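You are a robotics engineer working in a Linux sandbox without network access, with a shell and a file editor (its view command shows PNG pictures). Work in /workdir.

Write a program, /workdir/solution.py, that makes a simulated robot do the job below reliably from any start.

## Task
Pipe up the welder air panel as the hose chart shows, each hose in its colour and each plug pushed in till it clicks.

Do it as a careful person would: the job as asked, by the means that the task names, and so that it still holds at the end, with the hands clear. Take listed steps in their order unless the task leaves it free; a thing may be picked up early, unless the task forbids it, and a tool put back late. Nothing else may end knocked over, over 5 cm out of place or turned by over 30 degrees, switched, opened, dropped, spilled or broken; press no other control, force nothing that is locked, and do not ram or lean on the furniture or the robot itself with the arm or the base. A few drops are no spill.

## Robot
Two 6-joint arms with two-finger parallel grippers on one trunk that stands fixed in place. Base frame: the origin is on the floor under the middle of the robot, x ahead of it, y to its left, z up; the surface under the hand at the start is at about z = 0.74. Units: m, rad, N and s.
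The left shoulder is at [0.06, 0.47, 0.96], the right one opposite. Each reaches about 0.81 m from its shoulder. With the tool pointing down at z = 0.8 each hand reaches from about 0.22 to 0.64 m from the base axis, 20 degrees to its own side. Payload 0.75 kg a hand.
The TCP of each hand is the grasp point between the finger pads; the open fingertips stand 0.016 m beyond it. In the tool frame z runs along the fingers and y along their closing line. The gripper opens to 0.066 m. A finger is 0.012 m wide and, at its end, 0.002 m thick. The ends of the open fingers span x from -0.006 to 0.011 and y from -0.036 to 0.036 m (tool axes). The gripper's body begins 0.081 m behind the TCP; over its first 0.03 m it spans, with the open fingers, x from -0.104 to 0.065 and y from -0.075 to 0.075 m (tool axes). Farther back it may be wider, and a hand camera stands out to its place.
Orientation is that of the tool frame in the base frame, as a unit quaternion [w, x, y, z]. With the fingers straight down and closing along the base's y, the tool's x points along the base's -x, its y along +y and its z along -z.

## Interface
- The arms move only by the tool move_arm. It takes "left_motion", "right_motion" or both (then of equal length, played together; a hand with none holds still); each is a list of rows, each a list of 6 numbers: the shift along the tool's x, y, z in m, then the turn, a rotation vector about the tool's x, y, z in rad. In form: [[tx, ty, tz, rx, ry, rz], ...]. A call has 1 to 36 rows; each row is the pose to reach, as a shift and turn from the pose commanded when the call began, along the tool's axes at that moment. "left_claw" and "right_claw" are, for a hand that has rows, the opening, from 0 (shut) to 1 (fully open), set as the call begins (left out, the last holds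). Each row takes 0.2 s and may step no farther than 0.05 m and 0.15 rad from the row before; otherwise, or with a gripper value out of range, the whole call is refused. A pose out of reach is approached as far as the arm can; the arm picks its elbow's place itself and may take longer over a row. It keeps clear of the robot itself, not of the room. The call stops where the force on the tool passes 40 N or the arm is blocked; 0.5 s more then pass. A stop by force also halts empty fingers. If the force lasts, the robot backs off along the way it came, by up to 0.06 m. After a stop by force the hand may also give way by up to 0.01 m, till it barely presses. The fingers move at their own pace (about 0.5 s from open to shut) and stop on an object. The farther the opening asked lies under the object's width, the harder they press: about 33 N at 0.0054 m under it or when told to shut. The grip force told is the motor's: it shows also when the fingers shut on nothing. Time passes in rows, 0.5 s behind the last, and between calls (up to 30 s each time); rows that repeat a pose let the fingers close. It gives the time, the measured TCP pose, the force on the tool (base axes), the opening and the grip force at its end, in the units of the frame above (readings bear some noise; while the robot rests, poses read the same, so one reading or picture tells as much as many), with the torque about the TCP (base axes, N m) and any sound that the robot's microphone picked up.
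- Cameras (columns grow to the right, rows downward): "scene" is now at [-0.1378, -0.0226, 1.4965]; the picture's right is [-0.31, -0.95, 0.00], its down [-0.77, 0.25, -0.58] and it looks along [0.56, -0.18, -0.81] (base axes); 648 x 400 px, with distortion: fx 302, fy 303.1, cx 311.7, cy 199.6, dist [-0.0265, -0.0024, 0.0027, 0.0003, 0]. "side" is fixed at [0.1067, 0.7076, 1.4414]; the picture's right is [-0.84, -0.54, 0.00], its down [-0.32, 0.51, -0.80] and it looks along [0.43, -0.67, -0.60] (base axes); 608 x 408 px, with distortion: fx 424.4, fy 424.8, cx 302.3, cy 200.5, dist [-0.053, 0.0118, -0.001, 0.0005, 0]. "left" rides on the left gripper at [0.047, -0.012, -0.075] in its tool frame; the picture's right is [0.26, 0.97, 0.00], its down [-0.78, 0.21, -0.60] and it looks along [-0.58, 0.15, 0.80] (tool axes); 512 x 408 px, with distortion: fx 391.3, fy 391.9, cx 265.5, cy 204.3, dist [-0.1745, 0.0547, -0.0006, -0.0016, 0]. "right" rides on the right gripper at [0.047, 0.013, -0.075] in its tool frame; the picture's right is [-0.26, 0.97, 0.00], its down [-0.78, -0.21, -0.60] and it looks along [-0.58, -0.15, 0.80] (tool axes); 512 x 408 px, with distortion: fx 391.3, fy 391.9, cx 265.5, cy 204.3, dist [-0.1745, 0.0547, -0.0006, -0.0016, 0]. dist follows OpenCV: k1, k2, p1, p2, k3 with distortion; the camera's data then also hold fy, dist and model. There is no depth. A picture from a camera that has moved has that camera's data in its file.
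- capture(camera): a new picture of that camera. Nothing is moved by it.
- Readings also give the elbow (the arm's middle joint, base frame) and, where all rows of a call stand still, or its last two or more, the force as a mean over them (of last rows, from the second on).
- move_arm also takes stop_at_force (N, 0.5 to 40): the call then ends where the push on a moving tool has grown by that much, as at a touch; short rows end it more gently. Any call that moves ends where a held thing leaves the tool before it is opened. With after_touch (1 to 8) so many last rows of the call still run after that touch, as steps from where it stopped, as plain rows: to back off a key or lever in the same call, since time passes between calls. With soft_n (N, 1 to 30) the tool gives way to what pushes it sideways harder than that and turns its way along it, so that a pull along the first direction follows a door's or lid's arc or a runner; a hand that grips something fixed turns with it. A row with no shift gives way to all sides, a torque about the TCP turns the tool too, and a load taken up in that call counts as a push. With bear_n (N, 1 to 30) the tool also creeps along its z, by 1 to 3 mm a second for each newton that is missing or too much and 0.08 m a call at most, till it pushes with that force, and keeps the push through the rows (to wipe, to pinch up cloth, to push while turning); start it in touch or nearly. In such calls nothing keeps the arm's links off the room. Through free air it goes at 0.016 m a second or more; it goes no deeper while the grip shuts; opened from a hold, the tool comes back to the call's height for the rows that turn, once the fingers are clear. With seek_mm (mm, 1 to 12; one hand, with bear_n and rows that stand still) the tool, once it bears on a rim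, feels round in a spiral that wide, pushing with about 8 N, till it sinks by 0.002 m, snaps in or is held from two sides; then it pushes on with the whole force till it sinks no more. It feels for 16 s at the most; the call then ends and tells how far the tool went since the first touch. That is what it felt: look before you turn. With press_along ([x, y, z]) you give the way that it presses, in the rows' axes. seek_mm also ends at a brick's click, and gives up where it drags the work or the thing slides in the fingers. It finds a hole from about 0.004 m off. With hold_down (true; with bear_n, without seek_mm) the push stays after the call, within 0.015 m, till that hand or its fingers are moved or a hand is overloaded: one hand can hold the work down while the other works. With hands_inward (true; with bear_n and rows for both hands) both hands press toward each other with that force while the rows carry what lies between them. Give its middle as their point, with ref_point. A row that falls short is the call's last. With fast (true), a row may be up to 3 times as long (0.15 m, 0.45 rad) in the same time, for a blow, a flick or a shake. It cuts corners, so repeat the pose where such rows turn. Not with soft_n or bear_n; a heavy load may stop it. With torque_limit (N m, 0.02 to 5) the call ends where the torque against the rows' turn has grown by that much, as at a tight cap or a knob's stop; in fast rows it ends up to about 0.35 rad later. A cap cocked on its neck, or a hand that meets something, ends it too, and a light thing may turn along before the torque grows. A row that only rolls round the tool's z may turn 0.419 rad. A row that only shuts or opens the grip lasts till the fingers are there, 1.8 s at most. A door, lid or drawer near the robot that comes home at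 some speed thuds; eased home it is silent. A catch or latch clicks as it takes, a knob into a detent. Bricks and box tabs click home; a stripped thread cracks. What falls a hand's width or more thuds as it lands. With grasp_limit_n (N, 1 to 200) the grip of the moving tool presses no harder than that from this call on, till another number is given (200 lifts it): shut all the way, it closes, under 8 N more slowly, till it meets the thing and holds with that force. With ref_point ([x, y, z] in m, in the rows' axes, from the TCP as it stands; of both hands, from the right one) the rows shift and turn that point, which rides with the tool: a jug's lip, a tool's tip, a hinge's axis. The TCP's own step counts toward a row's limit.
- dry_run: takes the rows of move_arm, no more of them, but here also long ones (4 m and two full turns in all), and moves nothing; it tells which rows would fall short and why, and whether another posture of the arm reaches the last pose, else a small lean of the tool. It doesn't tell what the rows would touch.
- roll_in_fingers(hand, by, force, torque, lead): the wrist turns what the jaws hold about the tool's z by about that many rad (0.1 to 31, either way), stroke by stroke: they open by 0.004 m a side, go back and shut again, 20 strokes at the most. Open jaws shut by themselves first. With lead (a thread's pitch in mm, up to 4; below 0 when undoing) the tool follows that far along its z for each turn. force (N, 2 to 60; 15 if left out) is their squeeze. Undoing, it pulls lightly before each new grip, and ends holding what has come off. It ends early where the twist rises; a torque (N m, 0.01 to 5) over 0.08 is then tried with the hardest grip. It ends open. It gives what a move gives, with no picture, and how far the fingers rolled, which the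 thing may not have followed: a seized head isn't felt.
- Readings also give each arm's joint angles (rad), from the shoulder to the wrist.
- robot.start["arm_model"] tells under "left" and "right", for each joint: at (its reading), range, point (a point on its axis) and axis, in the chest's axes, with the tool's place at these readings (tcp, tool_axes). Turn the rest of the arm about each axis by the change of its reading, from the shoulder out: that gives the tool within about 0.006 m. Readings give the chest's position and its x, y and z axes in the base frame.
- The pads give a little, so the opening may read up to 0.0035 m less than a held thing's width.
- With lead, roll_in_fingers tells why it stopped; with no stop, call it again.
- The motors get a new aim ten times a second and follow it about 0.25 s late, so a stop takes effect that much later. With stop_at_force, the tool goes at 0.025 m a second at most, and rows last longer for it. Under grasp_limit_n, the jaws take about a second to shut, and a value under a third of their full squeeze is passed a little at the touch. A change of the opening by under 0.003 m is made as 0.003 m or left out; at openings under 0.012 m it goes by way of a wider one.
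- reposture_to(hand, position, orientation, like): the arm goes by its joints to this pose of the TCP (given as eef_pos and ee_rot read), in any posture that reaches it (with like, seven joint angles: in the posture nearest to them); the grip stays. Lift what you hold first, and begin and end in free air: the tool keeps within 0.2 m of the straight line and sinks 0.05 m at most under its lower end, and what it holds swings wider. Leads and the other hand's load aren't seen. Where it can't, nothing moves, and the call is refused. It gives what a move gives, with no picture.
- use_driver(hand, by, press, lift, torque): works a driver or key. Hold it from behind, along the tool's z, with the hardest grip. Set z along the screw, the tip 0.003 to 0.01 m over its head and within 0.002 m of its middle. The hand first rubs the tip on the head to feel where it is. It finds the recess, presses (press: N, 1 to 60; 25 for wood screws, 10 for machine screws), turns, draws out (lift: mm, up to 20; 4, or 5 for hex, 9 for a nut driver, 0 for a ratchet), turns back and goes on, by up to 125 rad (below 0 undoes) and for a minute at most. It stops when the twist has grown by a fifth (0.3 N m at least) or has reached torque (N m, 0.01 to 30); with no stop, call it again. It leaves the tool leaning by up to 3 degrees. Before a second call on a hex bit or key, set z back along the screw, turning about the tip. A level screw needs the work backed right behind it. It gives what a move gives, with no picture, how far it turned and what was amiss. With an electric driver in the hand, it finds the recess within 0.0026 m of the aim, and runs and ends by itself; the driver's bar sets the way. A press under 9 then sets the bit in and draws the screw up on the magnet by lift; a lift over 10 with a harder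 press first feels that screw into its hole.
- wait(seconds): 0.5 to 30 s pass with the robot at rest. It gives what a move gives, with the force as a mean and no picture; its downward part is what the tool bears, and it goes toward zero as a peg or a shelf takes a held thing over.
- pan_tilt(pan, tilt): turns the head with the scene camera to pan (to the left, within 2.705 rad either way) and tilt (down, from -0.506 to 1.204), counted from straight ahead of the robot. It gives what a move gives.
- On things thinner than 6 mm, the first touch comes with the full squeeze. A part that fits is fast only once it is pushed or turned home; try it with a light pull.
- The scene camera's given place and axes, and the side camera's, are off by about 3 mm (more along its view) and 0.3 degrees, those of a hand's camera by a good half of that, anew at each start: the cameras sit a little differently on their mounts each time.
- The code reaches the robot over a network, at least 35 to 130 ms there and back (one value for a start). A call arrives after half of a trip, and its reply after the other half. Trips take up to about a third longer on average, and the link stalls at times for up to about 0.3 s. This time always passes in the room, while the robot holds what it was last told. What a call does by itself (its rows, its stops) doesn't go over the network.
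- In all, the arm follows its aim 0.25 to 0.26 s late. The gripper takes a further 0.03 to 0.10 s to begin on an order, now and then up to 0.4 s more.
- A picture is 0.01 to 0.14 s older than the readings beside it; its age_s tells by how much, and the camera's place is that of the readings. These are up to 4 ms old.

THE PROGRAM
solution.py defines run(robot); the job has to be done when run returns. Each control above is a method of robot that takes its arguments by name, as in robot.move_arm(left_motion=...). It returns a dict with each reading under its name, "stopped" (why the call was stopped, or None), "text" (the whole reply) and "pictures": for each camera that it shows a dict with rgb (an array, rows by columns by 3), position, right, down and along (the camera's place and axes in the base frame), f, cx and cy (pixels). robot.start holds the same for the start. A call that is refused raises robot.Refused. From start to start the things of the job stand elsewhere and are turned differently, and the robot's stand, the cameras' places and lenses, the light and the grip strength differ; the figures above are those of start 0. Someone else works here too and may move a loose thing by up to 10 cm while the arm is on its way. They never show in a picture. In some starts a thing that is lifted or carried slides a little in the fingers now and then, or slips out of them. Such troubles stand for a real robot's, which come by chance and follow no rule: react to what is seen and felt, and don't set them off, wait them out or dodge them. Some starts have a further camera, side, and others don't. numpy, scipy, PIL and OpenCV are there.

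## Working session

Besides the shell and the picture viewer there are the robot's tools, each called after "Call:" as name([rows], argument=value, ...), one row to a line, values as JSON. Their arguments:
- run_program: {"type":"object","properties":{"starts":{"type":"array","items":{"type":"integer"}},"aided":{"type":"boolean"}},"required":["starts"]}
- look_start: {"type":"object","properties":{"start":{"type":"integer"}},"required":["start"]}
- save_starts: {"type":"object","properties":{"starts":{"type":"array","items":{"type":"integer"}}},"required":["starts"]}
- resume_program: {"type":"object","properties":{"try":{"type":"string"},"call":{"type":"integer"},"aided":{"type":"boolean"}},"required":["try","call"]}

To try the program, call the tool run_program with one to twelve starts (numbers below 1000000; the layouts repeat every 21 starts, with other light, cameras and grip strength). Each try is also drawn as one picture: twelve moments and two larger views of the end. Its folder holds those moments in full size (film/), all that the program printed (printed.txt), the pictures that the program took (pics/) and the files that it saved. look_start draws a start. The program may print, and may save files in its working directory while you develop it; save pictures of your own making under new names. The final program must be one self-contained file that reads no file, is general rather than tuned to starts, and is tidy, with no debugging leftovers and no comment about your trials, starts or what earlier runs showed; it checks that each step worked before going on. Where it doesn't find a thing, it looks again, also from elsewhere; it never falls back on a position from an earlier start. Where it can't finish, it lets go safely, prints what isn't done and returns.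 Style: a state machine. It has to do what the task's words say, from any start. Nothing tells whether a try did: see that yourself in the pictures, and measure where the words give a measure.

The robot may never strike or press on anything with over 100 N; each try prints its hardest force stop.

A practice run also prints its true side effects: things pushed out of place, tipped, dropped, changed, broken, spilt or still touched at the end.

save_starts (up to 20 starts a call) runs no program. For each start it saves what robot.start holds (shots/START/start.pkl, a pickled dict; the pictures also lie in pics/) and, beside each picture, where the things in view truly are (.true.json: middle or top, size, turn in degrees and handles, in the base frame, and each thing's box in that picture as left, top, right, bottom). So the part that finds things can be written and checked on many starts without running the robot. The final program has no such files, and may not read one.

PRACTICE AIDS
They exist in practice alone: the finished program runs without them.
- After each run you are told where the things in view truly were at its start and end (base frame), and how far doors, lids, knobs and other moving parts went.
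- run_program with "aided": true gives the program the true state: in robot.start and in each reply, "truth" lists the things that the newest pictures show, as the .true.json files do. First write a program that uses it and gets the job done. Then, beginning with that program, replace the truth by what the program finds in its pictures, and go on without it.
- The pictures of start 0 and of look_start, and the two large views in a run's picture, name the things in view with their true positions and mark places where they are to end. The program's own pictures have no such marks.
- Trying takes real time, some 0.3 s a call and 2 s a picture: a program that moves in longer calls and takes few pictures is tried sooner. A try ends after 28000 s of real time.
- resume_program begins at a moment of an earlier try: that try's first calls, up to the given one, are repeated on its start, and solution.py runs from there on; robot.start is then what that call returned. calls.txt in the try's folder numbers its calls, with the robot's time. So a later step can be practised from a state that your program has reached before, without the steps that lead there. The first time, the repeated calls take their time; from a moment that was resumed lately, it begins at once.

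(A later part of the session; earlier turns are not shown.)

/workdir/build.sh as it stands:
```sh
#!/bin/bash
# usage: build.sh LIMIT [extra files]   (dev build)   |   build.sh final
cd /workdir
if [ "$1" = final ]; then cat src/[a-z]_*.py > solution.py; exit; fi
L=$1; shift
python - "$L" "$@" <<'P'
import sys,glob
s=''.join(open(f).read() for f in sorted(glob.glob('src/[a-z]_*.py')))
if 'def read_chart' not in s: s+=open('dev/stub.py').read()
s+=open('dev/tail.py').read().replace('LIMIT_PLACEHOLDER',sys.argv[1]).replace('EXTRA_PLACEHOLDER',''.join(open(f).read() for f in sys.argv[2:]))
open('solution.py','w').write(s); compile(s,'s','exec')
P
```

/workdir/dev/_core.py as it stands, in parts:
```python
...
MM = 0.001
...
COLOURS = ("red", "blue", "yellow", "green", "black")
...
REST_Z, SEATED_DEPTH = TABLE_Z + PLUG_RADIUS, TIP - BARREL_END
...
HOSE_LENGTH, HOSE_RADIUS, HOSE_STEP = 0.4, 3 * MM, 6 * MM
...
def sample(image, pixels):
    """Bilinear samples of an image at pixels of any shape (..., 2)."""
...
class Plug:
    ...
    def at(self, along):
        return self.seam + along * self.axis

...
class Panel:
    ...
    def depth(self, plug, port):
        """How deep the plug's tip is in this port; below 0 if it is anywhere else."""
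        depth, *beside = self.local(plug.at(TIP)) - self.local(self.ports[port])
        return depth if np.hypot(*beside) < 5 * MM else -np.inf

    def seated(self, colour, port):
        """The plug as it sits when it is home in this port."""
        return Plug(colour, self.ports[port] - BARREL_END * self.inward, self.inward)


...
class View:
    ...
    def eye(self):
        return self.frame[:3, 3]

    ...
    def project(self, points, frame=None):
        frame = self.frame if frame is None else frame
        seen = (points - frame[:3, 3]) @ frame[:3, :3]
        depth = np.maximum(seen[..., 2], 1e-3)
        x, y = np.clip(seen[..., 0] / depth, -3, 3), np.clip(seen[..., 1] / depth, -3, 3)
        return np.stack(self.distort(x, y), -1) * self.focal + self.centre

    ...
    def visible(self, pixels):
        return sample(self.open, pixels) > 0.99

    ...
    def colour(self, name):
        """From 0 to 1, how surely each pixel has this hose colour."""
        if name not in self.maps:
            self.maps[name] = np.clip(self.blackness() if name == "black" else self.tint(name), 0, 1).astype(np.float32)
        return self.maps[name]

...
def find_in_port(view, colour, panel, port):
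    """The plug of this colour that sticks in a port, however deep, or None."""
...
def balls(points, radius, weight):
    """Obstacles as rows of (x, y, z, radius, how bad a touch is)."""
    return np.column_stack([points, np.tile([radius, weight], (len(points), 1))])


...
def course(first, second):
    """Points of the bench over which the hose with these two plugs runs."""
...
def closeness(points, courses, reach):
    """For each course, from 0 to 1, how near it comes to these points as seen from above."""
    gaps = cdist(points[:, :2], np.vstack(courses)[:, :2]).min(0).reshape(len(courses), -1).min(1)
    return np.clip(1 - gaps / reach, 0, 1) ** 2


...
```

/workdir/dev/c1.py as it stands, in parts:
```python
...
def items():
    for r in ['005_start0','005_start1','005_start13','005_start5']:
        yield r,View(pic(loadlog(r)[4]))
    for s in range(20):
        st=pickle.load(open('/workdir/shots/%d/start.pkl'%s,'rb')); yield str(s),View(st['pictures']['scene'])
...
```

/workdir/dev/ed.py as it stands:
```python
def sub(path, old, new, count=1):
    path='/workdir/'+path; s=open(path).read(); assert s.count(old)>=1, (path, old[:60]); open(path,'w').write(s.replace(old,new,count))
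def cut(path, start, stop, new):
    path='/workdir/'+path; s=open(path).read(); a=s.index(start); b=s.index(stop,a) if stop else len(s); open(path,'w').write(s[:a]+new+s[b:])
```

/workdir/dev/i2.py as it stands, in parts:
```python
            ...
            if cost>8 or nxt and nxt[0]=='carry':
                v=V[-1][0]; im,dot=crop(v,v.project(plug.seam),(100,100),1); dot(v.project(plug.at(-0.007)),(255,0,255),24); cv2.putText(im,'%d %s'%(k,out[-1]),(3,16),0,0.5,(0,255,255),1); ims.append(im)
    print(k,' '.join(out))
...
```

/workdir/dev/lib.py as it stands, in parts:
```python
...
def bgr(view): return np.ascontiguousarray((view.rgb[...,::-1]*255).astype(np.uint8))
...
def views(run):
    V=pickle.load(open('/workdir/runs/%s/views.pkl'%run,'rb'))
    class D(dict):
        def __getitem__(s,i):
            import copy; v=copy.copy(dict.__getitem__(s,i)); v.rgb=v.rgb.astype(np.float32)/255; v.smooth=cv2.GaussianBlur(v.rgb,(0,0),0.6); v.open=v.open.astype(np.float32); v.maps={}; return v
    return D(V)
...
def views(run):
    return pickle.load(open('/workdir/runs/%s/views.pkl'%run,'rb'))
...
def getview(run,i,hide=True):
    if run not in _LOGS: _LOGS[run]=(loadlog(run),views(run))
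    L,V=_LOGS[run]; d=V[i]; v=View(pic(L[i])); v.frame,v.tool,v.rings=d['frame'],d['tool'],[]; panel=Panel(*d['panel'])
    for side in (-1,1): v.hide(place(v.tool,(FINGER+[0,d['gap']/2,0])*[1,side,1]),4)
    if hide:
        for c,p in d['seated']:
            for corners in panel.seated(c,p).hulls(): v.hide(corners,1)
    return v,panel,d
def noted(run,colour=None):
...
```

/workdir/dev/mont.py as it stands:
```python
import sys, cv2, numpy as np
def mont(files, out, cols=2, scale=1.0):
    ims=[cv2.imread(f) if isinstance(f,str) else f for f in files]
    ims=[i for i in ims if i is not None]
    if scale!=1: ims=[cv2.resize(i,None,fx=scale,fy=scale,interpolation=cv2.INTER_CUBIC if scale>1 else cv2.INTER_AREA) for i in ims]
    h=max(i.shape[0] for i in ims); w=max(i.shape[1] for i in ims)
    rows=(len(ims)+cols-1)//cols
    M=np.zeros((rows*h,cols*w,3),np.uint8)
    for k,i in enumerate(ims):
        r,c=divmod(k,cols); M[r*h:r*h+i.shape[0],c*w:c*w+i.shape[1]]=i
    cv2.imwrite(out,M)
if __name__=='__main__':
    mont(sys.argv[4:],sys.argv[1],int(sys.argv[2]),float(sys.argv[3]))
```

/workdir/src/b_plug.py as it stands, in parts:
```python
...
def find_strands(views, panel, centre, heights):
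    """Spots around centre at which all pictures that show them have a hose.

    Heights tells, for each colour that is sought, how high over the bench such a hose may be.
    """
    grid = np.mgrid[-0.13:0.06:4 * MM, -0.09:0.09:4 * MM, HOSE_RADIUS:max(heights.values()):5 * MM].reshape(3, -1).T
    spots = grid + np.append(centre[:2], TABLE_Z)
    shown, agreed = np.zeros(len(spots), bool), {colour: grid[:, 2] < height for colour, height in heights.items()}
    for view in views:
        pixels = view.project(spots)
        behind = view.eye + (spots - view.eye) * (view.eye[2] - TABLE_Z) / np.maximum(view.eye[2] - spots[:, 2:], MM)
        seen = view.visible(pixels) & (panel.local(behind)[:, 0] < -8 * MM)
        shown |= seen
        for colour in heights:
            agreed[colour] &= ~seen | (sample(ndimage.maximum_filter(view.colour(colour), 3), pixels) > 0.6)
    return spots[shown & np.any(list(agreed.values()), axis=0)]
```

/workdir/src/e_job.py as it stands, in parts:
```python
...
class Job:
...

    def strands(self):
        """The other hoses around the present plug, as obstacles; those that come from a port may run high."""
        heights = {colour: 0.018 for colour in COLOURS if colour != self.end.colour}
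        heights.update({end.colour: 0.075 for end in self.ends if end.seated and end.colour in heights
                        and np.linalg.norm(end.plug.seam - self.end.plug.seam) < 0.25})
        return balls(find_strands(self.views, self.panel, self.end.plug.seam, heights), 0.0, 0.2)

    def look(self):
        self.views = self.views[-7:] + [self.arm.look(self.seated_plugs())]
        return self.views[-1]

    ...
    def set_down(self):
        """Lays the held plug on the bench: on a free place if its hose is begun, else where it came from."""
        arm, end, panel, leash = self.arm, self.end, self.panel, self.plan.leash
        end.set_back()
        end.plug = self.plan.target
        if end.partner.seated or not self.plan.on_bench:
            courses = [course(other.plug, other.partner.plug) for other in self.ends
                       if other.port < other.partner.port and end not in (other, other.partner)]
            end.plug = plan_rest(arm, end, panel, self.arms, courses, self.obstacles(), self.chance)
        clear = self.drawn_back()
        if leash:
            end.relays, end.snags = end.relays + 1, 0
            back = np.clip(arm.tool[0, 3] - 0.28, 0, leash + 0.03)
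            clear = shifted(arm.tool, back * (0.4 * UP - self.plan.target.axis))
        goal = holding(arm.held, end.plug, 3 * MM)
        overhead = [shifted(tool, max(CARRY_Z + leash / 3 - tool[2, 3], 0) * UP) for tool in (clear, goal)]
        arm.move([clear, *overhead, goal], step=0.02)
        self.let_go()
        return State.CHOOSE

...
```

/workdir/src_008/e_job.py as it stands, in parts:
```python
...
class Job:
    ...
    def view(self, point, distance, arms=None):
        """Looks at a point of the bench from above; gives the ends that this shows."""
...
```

View /workdir/pics/a.png

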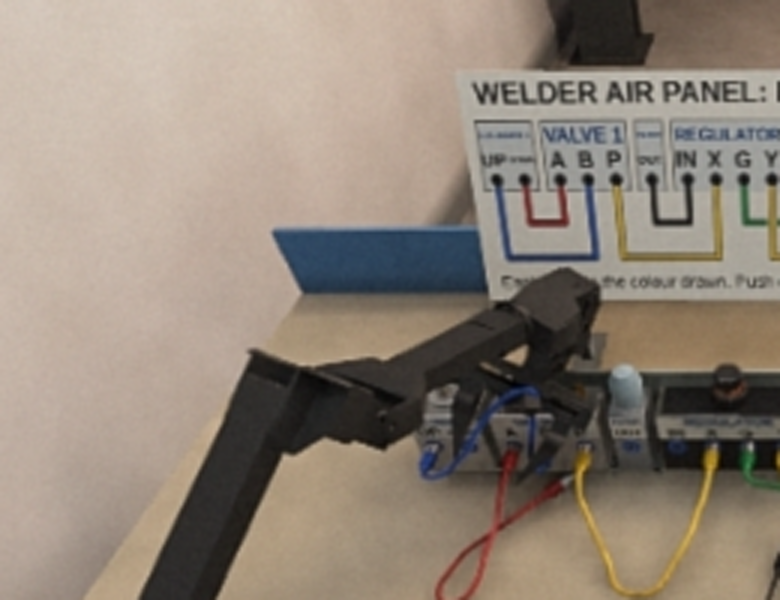

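```bash
cd /workdir/dev; sed -i 's/v=V\[-1\]\[0\]; im,dot/v=([x[0] for x in V if x[0].visible(x[0].project(plug.seam))] or [getview(run,use[-1]+2)[0]])[-1]; im,dot/' i2.py; python i2.py
```

```text
21 blu13:0 blu14:0 red12:0 red15:7 blu3:15 blu0:0 red2:11 red1:23 gre10:0 gre8:0 yel4:0!grasp yel7:0!grasp yel4:0!grasp yel7:0!grasp yel7:0 yel4:13 bla5:23!carry bla5:23!carry bla6:23 bla5:3 yel9:23!grasp yel9:23!carry yel11:23 yel9:23
24 bla5:0 bla6:0 yel9:5 yel11:0 blu3:23 blu0:23!carry blu0:0!grasp blu0:21 blu13:23 blu14:0 red12:23 red15:23 gre10:23!carry gre10:23!grasp gre10:23!carry red1:9!grasp red1:9 red2:0 gre8:23!carry yel4:23 yel7:23 gre8:23 gre10:23!grasp blu3:0!grasp blu3:15
27 blu3:0 blu0:23 bla5:0 bla6:0 yel9:23 blu13:4 blu14:0 red12:3 red15:23 gre10:23 gre8:23 red2:23 red1:23!carry red1:0!grasp red1:0 yel4:23 yel7:23!carry yel7:3!grasp yel7:23
28 blu13:21 blu14:23 blu3:23 blu0:23 red2:23!carry red2:7 red1:11!grasp red1:3!grasp red1:23!grasp red12:15 red15:13 gre8:0 gre10:23 gre10:9!grasp gre10:0!grasp gre10:0!grasp yel7:11 yel4:0 bla5:23!grasp
29 blu3:0 blu0:23 red2:3 red1:19 gre10:0 gre8:0 blu13:23 blu14:0 red12:7 red15:23!grasp red15:23!carry yel4:0 yel7:23 bla5:23!carry bla6:3!carry bla6:23 yel9:0 yel11:0
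30 blu3:0 blu0:23 yel9:0 yel11:0 blu13:23!carry blu13:23 blu14:23 red12:23 red15:23!grasp red15:23!grasp red15:23!align red15:23!grasp gre10:3 gre8:0 red2:3 red1:0 yel7:0 yel4:4!carry yel4:9 bla5:23!grasp bla5:23!carry bla6:23!grasp bla6:0 bla5:23!grasp
```

View /workdir/pics/a.png

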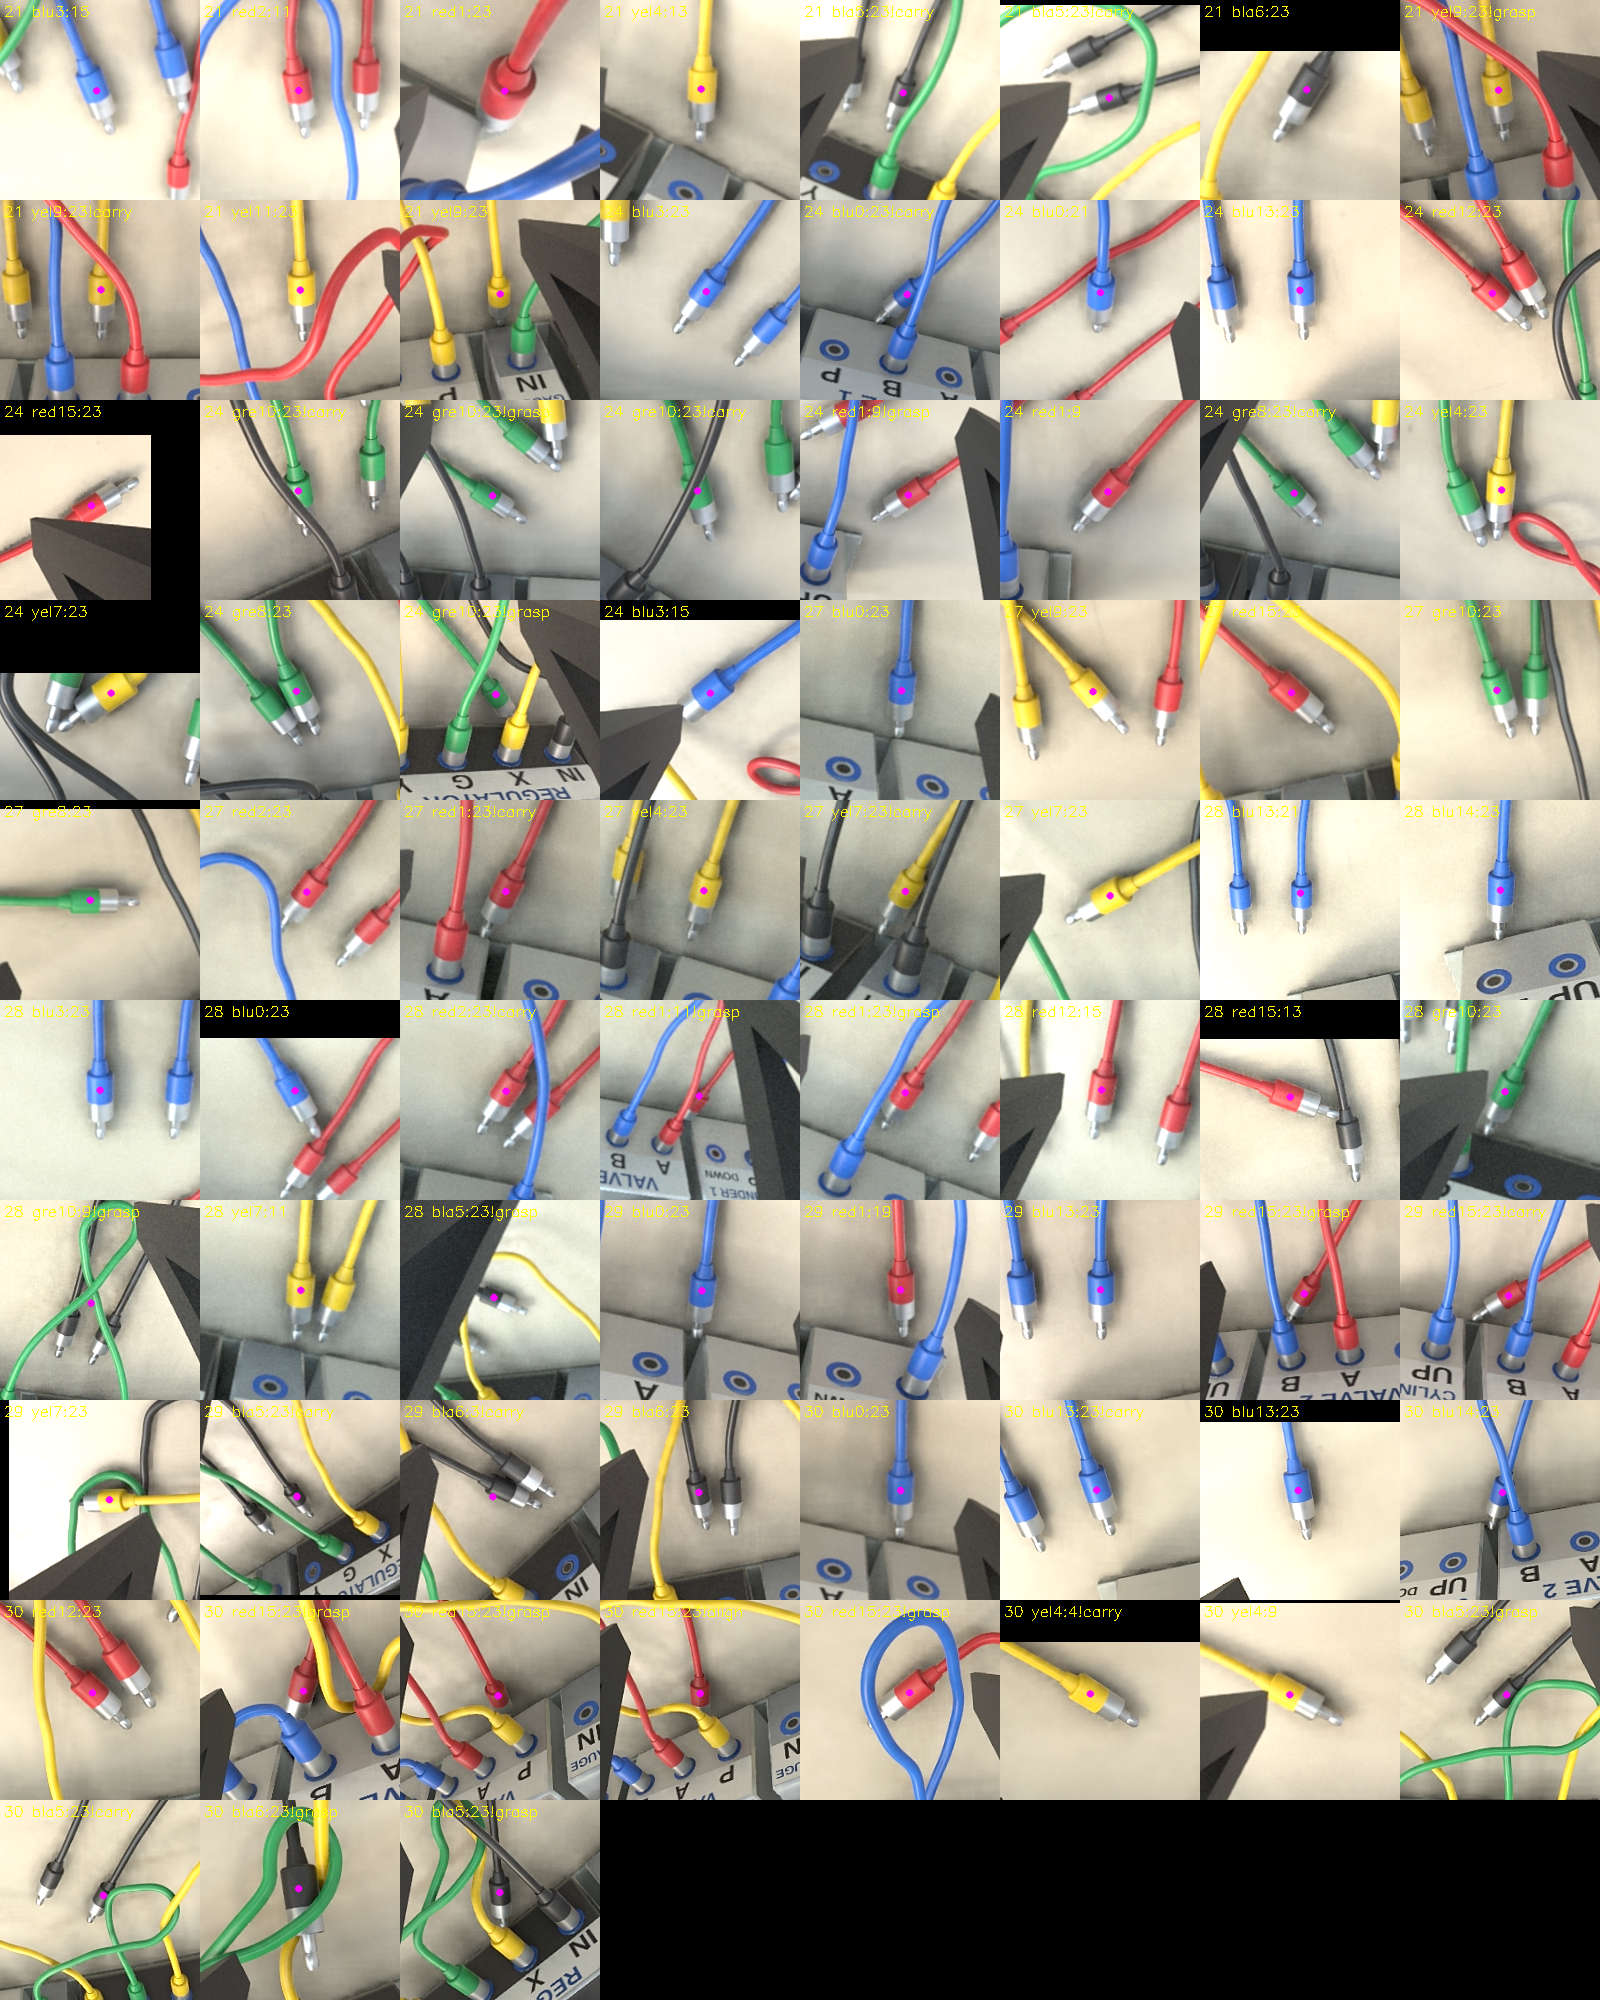

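```bash
cd /workdir/dev; cat > i3.py <<'E'
from lib import *
ims=[]
for run,c,k in (('010_start28','blue',2),('010_start27','blue',3),('010_start30','blue',3),('010_start24','green',4),('010_start21','black',5),('010_start29','yellow',6),('010_start27','green',5),('010_start24','yellow',8)):
    N=noted(run,c); i=sorted(set(n[0] for n in N))[k]; v,p,d=getview(run,i); im=bgr(v); o=im.copy()
    m=v.colour('black')*v.open; o[m>0.55]=(255,0,255); o[m>0.65]=(0,0,255); o[m>0.75]=(0,255,255)
    ims.append(cv2.resize(o,(400,319),interpolation=cv2.INTER_AREA))
cv2.imwrite('/workdir/pics/a.png',np.vstack([np.hstack(ims[k:k+4]) for k in (0,4)]))
E
python i3.py
```

```text
(no output)
```

View /workdir/pics/a.png

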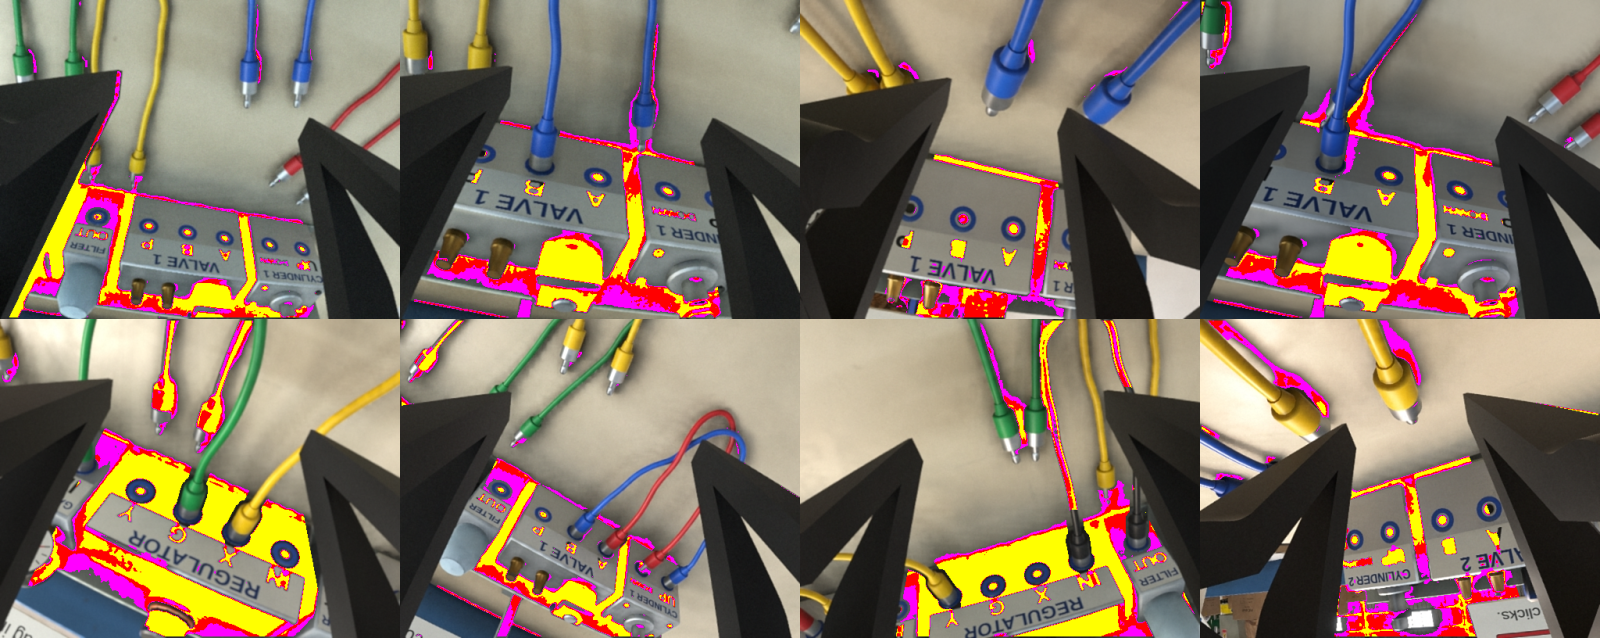

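```bash
cd /workdir/dev; python - <<'E'
from ed import *
f='src/b_plug.py'
sub(f,"""        for colour in heights:
            agreed[colour] &= ~seen | (sample(ndimage.maximum_filter(view.colour(colour), 3), pixels) > 0.6)
""","""        tinted = np.max([view.colour(colour) for colour in COLOURS if colour != "black"], axis=0)
        shadows = ndimage.maximum_filter(tinted, int(14 * MM * view.focal[0] / np.linalg.norm(view.eye - centre)))
        for colour in heights:
            shade = view.colour(colour) - (0.06 + shadows if colour == "black" else 0)
            agreed[colour] &= ~seen | (sample(ndimage.maximum_filter(shade, 3), pixels) > 0.6)
""")
sub(f,"grid = np.mgrid[-0.13:0.06:4 * MM, -0.09:0.09:4 * MM, HOSE_RADIUS:max(heights.values()):5 * MM]","grid = np.mgrid[-0.14:0.06:4 * MM, -0.1:0.1:4 * MM, HOSE_RADIUS:0.075:5 * MM]")
sub(f,"    return spots[shown & np.any(list(agreed.values()), axis=0)]","    return spots[shown & (sum(agreed.values()) > 0)]")
f='src/e_job.py'
cut(f,"    def strands(self)","    def look(self)",'''    def others(self):
        """One end of each hose but the present one."""
        return [end for end in self.ends if end.port < end.partner.port and self.end not in (end, end.partner)]

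    def strands(self):
        """The hoses of other colours around the present plug, as obstacles; those in a port may run high."""
        plug, heights = self.end.plug, {}
        for end in self.others():
            if end.colour != plug.colour and closeness(course(plug, plug)[:20], [course(end.plug, end.partner.plug)], 0.13)[0]:
                heights[end.colour] = np.inf if end.seated or end.partner.seated else 0.018
        return balls(find_strands(self.views, self.panel, plug.seam, heights), 0.0, 0.2)

''')
sub(f,"closeness(course(plug, plug)[:20], [course(end.plug, end.partner.plug)], 0.13)[0]:","closeness(middle, [course(end.plug, end.partner.plug)], 0.15)[0]:")
sub(f,"""        plug, heights = self.end.plug, {}
""","""        plug, heights = self.end.plug, {}
        middle = plug.at(-0.04)[None]
""")
sub(f,"""            courses = [course(other.plug, other.partner.plug) for other in self.ends
                       if other.port < other.partner.port and end not in (other, other.partner)]
""","""            courses = [course(other.plug, other.partner.plug) for other in self.others()]
""")
E
sed -i 's/(100,100),1)/(100,100),0.7)/' i2.py; python i2.py
```

```text
21 blu13:0 blu14:0 red12:0 red15:3 blu3:0 blu0:0 red2:7 red1:23 gre10:0 gre8:0 yel4:0!grasp yel7:0!grasp yel4:0!grasp yel7:0!grasp yel7:0 yel4:0 bla5:23!carry bla5:23!carry bla6:19 bla5:3 yel9:23!grasp yel9:23!carry yel11:23 yel9:23
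24 bla5:0 bla6:0 yel9:0 yel11:0 blu3:0 blu0:11!carry blu0:0!grasp blu0:17 blu13:0 blu14:0 red12:1 red15:0 gre10:23!carry gre10:11!grasp gre10:23!carry red1:0!grasp red1:0 red2:0 gre8:23!carry yel4:23 yel7:3 gre8:11 gre10:23!grasp blu3:0!grasp blu3:3
27 blu3:0 blu0:0 bla5:0 bla6:0 yel9:0 blu13:0 blu14:0 red12:3 red15:23 gre10:11 gre8:0 red2:7 red1:23!carry red1:2!grasp red1:0 yel4:7 yel7:23!carry yel7:3!grasp yel7:23
28 blu13:0 blu14:0 blu3:0 blu0:0 red2:23!carry red2:19 red1:3!grasp red1:3!grasp red1:23!grasp red12:3 red15:0 gre8:0 gre10:0 gre10:0!grasp gre10:0!grasp gre10:0!grasp yel7:0 yel4:0 bla5:23!grasp
29 blu3:0 blu0:0 red2:3 red1:11 gre10:0 gre8:0 blu13:0 blu14:0 red12:3 red15:3!grasp red15:23!carry yel4:0 yel7:23 bla5:23!carry bla6:11!carry bla6:23 yel9:0 yel11:0
30 blu3:0 blu0:0 yel9:0 yel11:0 blu13:0!carry blu13:0 blu14:2 red12:23 red15:23!grasp red15:23!grasp red15:23!align red15:23!grasp gre10:2 gre8:0 red2:3 red1:0 yel7:0 yel4:0!carry yel4:0 bla5:23!grasp bla5:23!carry bla6:23!grasp bla6:0 bla5:23!grasp
```

View /workdir/pics/a.png

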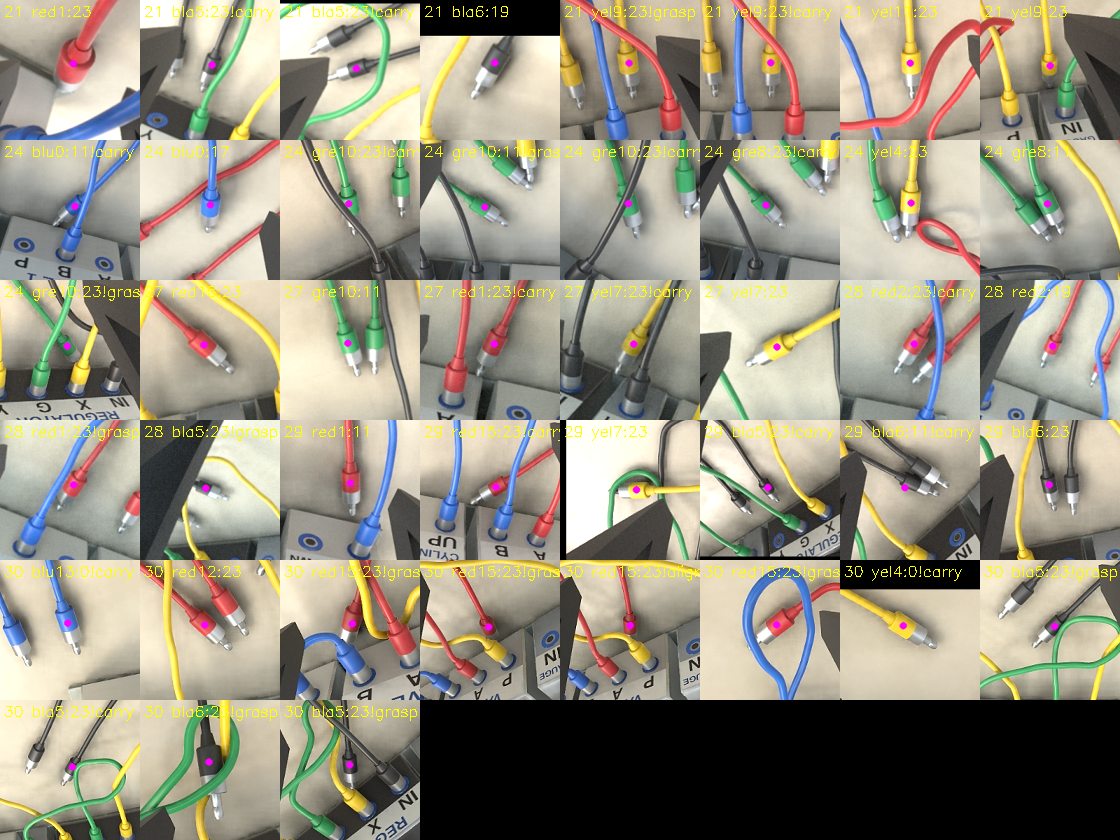

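```bash
cd /workdir/dev; cat > i4.py <<'E'
from lib import *
import re
R=[]
for k in (21,23,24,27,28,29,30):
    run='010_start%d'%k; V=views(run); idx=[i for i,d in V.items() if d['held'] is None and d['frame'][2,3]>0.92]
    for i in idx[6::3]:
        v,p,d=getview(run,i,hide=False)
        for c,port in d['seated']:
            s=p.seated(c,port)
            if abs(s.seam[1]-v.eye[1])<0.13 and v.visible(v.project(np.array([s.at(-0.03),s.at(0.012)]))).all():
                q=find_in_port(v,c,p,port); R.append((c,np.nan if q is None else 1000*(p.depth(q,port)-SEATED_DEPTH)))
for c in COLOURS:
    x=np.array([r[1] for r in R if r[0]==c]); print(c,len(x),'none',np.isnan(x).sum(),np.round(np.nanpercentile(x,[0,10,50,90,100]),1),'<-2.6',(x<-2.6).sum())
E
python i4.py; cd ..; ./build.sh 4
```

```text
red 134 none 0 [-2.  -1.1 -0.2  0.5  1.4] <-2.6 0
blue 162 none 4 [-4.3 -1.3 -0.4  0.4  0.9] <-2.6 2
yellow 209 none 2 [-2.1 -1.6 -0.9 -0.   1.2] <-2.6 0
green 93 none 0 [-1.9 -1.6 -0.6  0.2  0.9] <-2.6 0
black 91 none 2 [-2.4 -1.3  0.2  1.   1.2] <-2.6 0
```

Call:
run_program(starts=[21,24,25,27,28,30])

```text
start 21: the program ran to its end; ended at 370 s after 241 calls; force stops 1, the hardest at 40 N; side effects: none; picture: runs/012_start21/film.png
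truly, at the start (base frame, m): blue air hose middle [0.273, 0.181, 0.744]; blue hose plug middle [0.351, 0.263, 0.748], turned -56.0 degrees; blue hose plug middle [0.378, 0.223, 0.748], turned -56.0 degrees; red air hose middle [0.315, 0.29, 0.744]; red hose plug middle [0.413, 0.341, 0.748], turned -70.0 degrees; red hose plug middle [0.43, 0.296, 0.748], turned -70.0 degrees; yellow air hose middle [0.285, 0.08, 0.744]; yellow hose plug middle [0.363, 0.162, 0.748], turned -56.0 degrees; yellow hose plug middle [0.39, 0.122, 0.748], turned -56.0 degrees; black air hose middle [0.383, -0.053, 0.744]; black hose plug middle [0.493, -0.024, 0.748], turned -87.0 degrees; black hose plug middle [0.495, -0.072, 0.748], turned -87.0 degrees; green air hose middle [0.356, 0.123, 0.753]; green hose plug middle [0.462, 0.094, 0.748], turned -113.0 degrees; green hose plug middle [0.443, 0.051, 0.748], turned -113.0 degrees; yellow air hose middle [0.395, -0.258, 0.744]
truly, at the end (base frame, m): blue air hose middle [0.316, 0.293, 0.747]; blue hose plug middle [0.421, 0.256, 0.748], turned -113.0 degrees; blue hose plug middle [0.423, 0.31, 0.749], turned -80.0 degrees; red air hose middle [0.302, 0.447, 0.747]; red hose plug middle [0.411, 0.433, 0.748], turned -100.0 degrees; red hose plug middle [0.408, 0.457, 0.749], turned -68.0 degrees; yellow air hose middle [0.422, 0.051, 0.76]; yellow hose plug middle [0.519, 0.127, 0.748], turned -65.0 degrees; yellow hose plug middle [0.536, 0.021, 0.79], turned -91.0 degrees; black air hose middle [0.387, -0.051, 0.744]; black hose plug middle [0.497, -0.026, 0.748], turned -89.0 degrees; black hose plug middle [0.499, -0.072, 0.748], turned -89.0 degrees; green air hose middle [0.332, -0.156, 0.745]; green hose plug middle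 [0.425, -0.203, 0.748], turned 67.0 degrees; green hose plug middle [0.441, -0.192, 0.748], turned 60.0 degrees; yellow air hose middle [0.397, -0.253, 0.744]
NOT seated 0 setbacks 5 clock 370 real 1721

start 24: the program ran to its end; ended at 352 s after 203 calls; force stops 0; side effects: none; picture: runs/012_start24/film.png
truly, at the start (base frame, m): blue air hose middle [0.35, 0.272, 0.744]; blue hose plug middle [0.462, 0.258, 0.748], turned -109.0 degrees; blue hose plug middle [0.447, 0.213, 0.748], turned -109.0 degrees; red air hose middle [0.386, 0.437, 0.744]; red hose plug middle [0.496, 0.411, 0.748], turned -116.0 degrees; red hose plug middle [0.476, 0.368, 0.748], turned -116.0 degrees; yellow air hose middle [0.304, 0.116, 0.744]; yellow hose plug middle [0.41, 0.156, 0.748], turned -82.0 degrees; yellow hose plug middle [0.416, 0.109, 0.748], turned -82.0 degrees; black air hose middle [0.361, -0.022, 0.747]; black hose plug middle [0.473, -0.021, 0.748], turned -104.0 degrees; black hose plug middle [0.461, -0.068, 0.748], turned -104.0 degrees; green air hose middle [0.38, 0.101, 0.747]; green hose plug middle [0.49, 0.11, 0.748], turned -95.0 degrees; green hose plug middle [0.486, 0.062, 0.748], turned -95.0 degrees; yellow air hose middle [0.3, -0.203, 0.744]
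truly, at the end (base frame, m): blue air hose middle [0.301, 0.488, 0.744]; blue hose plug middle [0.412, 0.488, 0.748], turned -101.0 degrees; blue hose plug middle [0.41, 0.468, 0.748], turned -89.0 degrees; red air hose middle [0.301, 0.416, 0.747]; red hose plug middle [0.406, 0.364, 0.748], turned 76.0 degrees; red hose plug middle [0.415, 0.434, 0.748], turned 85.0 degrees; yellow air hose middle [0.304, 0.116, 0.744]; yellow hose plug middle [0.41, 0.156, 0.748], turned -82.0 degrees; yellow hose plug middle [0.416, 0.109, 0.748], turned -82.0 degrees; black air hose middle [0.419, -0.058, 0.744]; black hose plug middle [0.525, -0.08, 0.748], turned -115.0 degrees; black hose plug middle [0.519, -0.097, 0.748], turned -103.0 degrees; green air hose middle [0.38, 0.101, 0.747]; green hose plug middle [0.49, 0.11, 0.748], turned -95.0 degrees; green hose plug middle [0.486, 0.062, 0.748], turned -95.0 degrees; yellow air hose middle [0.3, -0.203, 0.744]
NOT seated 0 setbacks 6 clock 352 real 1151

start 25: the program ran to its end; ended at 344 s after 247 calls; force stops 0; side effects: none; picture: runs/012_start25/film.png
truly, at the start (base frame, m): blue air hose middle [0.329, 0.33, 0.744]; blue hose plug middle [0.435, 0.371, 0.748], turned -81.0 degrees; blue hose plug middle [0.443, 0.323, 0.748], turned -81.0 degrees; red air hose middle [0.343, 0.455, 0.744]; red hose plug middle [0.453, 0.482, 0.748], turned -88.0 degrees; red hose plug middle [0.455, 0.434, 0.748], turned -88.0 degrees; yellow air hose middle [0.288, 0.261, 0.744]; yellow hose plug middle [0.402, 0.265, 0.748], turned -101.0 degrees; yellow hose plug middle [0.392, 0.218, 0.748], turned -100.0 degrees; black air hose middle [0.309, 0.066, 0.744]; black hose plug middle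 [0.419, 0.092, 0.748], turned -89.0 degrees; black hose plug middle [0.42, 0.044, 0.748], turned -89.0 degrees; green air hose middle [0.394, 0.183, 0.745]; green hose plug middle [0.473, 0.263, 0.748], turned -91.0 degrees; green hose plug middle [0.47, 0.214, 0.748], turned -93.0 degrees; yellow air hose middle [0.305, -0.153, 0.744]
truly, at the end (base frame, m): blue air hose middle [0.433, 0.381, 0.773]; blue hose plug middle [0.539, 0.451, 0.79], turned -89.0 degrees; blue hose plug middle [0.539, 0.313, 0.79], turned -91.0 degrees; red air hose middle [0.305, 0.524, 0.744]; red hose plug middle [0.411, 0.553, 0.748], turned -86.0 degrees; red hose plug middle [0.416, 0.532, 0.748], turned -74.0 degrees; yellow air hose middle [0.418, 0.131, 0.759]; yellow hose plug middle [0.5, 0.214, 0.748], turned -60.0 degrees; yellow hose plug middle [0.538, 0.121, 0.79], turned -89.0 degrees; black air hose middle [0.309, 0.066, 0.744]; black hose plug middle [0.419, 0.092, 0.748], turned -89.0 degrees; black hose plug middle [0.421, 0.045, 0.748], turned -89.0 degrees; green air hose middle [0.285, -0.03, 0.746]; green hose plug middle [0.387, 0.015, 0.748], turned 154.0 degrees; green hose plug middle [0.366, -0.032, 0.748], turned 124.0 degrees; yellow air hose middle [0.305, -0.153, 0.744]
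NOT seated 3 setbacks 3 clock 344 real 1305

start 27: the program ran to its end; ended at 297 s after 216 calls; force stops 0; side effects: none; picture: runs/012_start27/film.png
truly, at the start (base frame, m): blue air hose middle [0.324, 0.179, 0.744]; blue hose plug middle [0.436, 0.201, 0.748], turned -91.0 degrees; blue hose plug middle [0.435, 0.153, 0.748], turned -91.0 degrees; red air hose middle [0.284, 0.332, 0.744]; red hose plug middle [0.396, 0.32, 0.748], turned -108.0 degrees; red hose plug middle [0.381, 0.275, 0.748], turned -108.0 degrees; yellow air hose middle [0.397, 0.081, 0.744]; yellow hose plug middle [0.508, 0.104, 0.748], turned -91.0 degrees; yellow hose plug middle [0.507, 0.056, 0.748], turned -91.0 degrees; black air hose middle [0.388, -0.097, 0.744]; black hose plug middle [0.501, -0.082, 0.748], turned -95.0 degrees; black hose plug middle [0.497, -0.13, 0.748], turned -95.0 degrees; green air hose middle [0.302, 0.002, 0.744]; green hose plug middle [0.415, 0.002, 0.748], turned -102.0 degrees; green hose plug middle [0.405, -0.045, 0.748], turned -102.0 degrees; yellow air hose middle [0.307, -0.292, 0.747]
truly, at the end (base frame, m): blue air hose middle [0.432, 0.232, 0.775]; blue hose plug middle [0.538, 0.301, 0.79], turned -89.0 degrees; blue hose plug middle [0.539, 0.163, 0.79], turned -91.0 degrees; red air hose middle [0.305, 0.363, 0.747]; red hose plug middle [0.417, 0.358, 0.748], turned 98.0 degrees; red hose plug middle [0.414, 0.387, 0.748], turned 90.0 degrees; yellow air hose middle [0.435, 0.046, 0.774]; yellow hose plug middle [0.539, 0.121, 0.79], turned -90.0 degrees; yellow hose plug middle [0.539, -0.029, 0.79], turned -90.0 degrees; black air hose middle [0.388, -0.097, 0.744]; black hose plug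 middle [0.501, -0.082, 0.748], turned -94.0 degrees; black hose plug middle [0.497, -0.13, 0.748], turned -95.0 degrees; green air hose middle [0.301, -0.153, 0.748]; green hose plug middle [0.41, -0.159, 0.748], turned 91.0 degrees; green hose plug middle [0.383, -0.223, 0.749], turned 43.0 degrees; yellow air hose middle [0.309, -0.294, 0.747]
NOT seated 4 setbacks 0 clock 296 real 1194

start 28: the program ran to its end; ended at 347 s after 251 calls; force stops 1, the hardest at 40 N; side effects: none; picture: runs/012_start28/film.png
truly, at the start (base frame, m): blue air hose middle [0.273, 0.274, 0.744]; blue hose plug middle [0.373, 0.327, 0.748], turned -74.0 degrees; blue hose plug middle [0.386, 0.281, 0.748], turned -74.0 degrees; red air hose middle [0.383, 0.425, 0.744]; red hose plug middle [0.493, 0.401, 0.748], turned -114.0 degrees; red hose plug middle [0.474, 0.357, 0.748], turned -114.0 degrees; yellow air hose middle [0.401, 0.172, 0.744]; yellow hose plug middle [0.512, 0.197, 0.748], turned -90.0 degrees; yellow hose plug middle [0.512, 0.149, 0.748], turned -90.0 degrees; black air hose middle [0.363, -0.006, 0.744]; black hose plug middle [0.474, 0.016, 0.748], turned -91.0 degrees; black hose plug middle [0.473, -0.032, 0.748], turned -91.0 degrees; green air hose middle [0.315, 0.095, 0.744]; green hose plug middle [0.423, 0.128, 0.748], turned -85.0 degrees; green hose plug middle [0.427, 0.08, 0.748], turned -85.0 degrees; yellow air hose middle [0.333, -0.206, 0.744]
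truly, at the end (base frame, m): blue air hose middle [0.273, 0.274, 0.744]; blue hose plug middle [0.373, 0.327, 0.748], turned -74.0 degrees; blue hose plug middle [0.386, 0.281, 0.748], turned -74.0 degrees; red air hose middle [0.314, 0.432, 0.746]; red hose plug middle [0.425, 0.428, 0.748], turned 98.0 degrees; red hose plug middle [0.424, 0.446, 0.748], turned 86.0 degrees; yellow air hose middle [0.434, 0.144, 0.773]; yellow hose plug middle [0.538, 0.22, 0.79], turned -89.0 degrees; yellow hose plug middle [0.539, 0.071, 0.79], turned -90.0 degrees; black air hose middle [0.43, 0.144, 0.773]; black hose plug middle [0.539, 0.167, 0.79], turned -91.0 degrees; black hose plug middle [0.539, 0.113, 0.79], turned -90.0 degrees; green air hose middle [0.301, -0.095, 0.744]; green hose plug middle [0.412, -0.099, 0.748], turned -103.0 degrees; green hose plug middle [0.408, -0.121, 0.748], turned -92.0 degrees; yellow air hose middle [0.303, -0.204, 0.744]
NOT seated 4 setbacks 1 clock 347 real 1477

start 30: the program ran to its end; ended at 348 s after 238 calls; force stops 1, the hardest at 40 N; side effects: none; picture: runs/012_start30/film.png
truly, at the start (base frame, m): blue air hose middle [0.311, 0.125, 0.744]; blue hose plug middle [0.422, 0.153, 0.748], turned -88.0 degrees; blue hose plug middle [0.423, 0.105, 0.748], turned -88.0 degrees; red air hose middle [0.274, 0.29, 0.744]; red hose plug middle [0.387, 0.278, 0.748], turned -108.0 degrees; red hose plug middle [0.372, 0.233, 0.748], turned -108.0 degrees; yellow air hose middle [0.365, 0.009, 0.748]; yellow hose plug middle [0.461, 0.061, 0.748], turned -71.0 degrees; yellow hose plug middle [0.471, 0.043, 0.748], turned -66.0 degrees; black air hose middle [0.329, -0.082, 0.744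]; black hose plug middle [0.436, -0.128, 0.748], turned -125.0 degrees; black hose plug middle [0.398, -0.169, 0.748], turned -127.0 degrees; green air hose middle [0.338, 0.021, 0.753]; green hose plug middle [0.437, -0.02, 0.75], turned 77.0 degrees; green hose plug middle [0.426, -0.043, 0.749], turned 46.0 degrees; yellow air hose middle [0.38, -0.383, 0.744]
truly, at the end (base frame, m): blue air hose middle [0.302, 0.194, 0.744]; blue hose plug middle [0.413, 0.193, 0.748], turned -101.0 degrees; blue hose plug middle [0.411, 0.175, 0.748], turned -89.0 degrees; red air hose middle [0.303, 0.316, 0.744]; red hose plug middle [0.414, 0.339, 0.748], turned -90.0 degrees; red hose plug middle [0.413, 0.302, 0.748], turned -85.0 degrees; yellow air hose middle [0.435, -0.005, 0.771]; yellow hose plug middle [0.538, 0.071, 0.79], turned -89.0 degrees; yellow hose plug middle [0.539, -0.079, 0.79], turned -91.0 degrees; black air hose middle [0.428, -0.009, 0.775]; black hose plug middle [0.538, 0.017, 0.79], turned -90.0 degrees; black hose plug middle [0.538, -0.037, 0.79], turned -89.0 degrees; green air hose middle [0.303, -0.226, 0.747]; green hose plug middle [0.413, -0.221, 0.748], turned 104.0 degrees; green hose plug middle [0.412, -0.201, 0.749], turned 92.0 degrees; yellow air hose middle [0.381, -0.383, 0.744]
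NOT seated 4 setbacks 0 clock 348 real 1356
```

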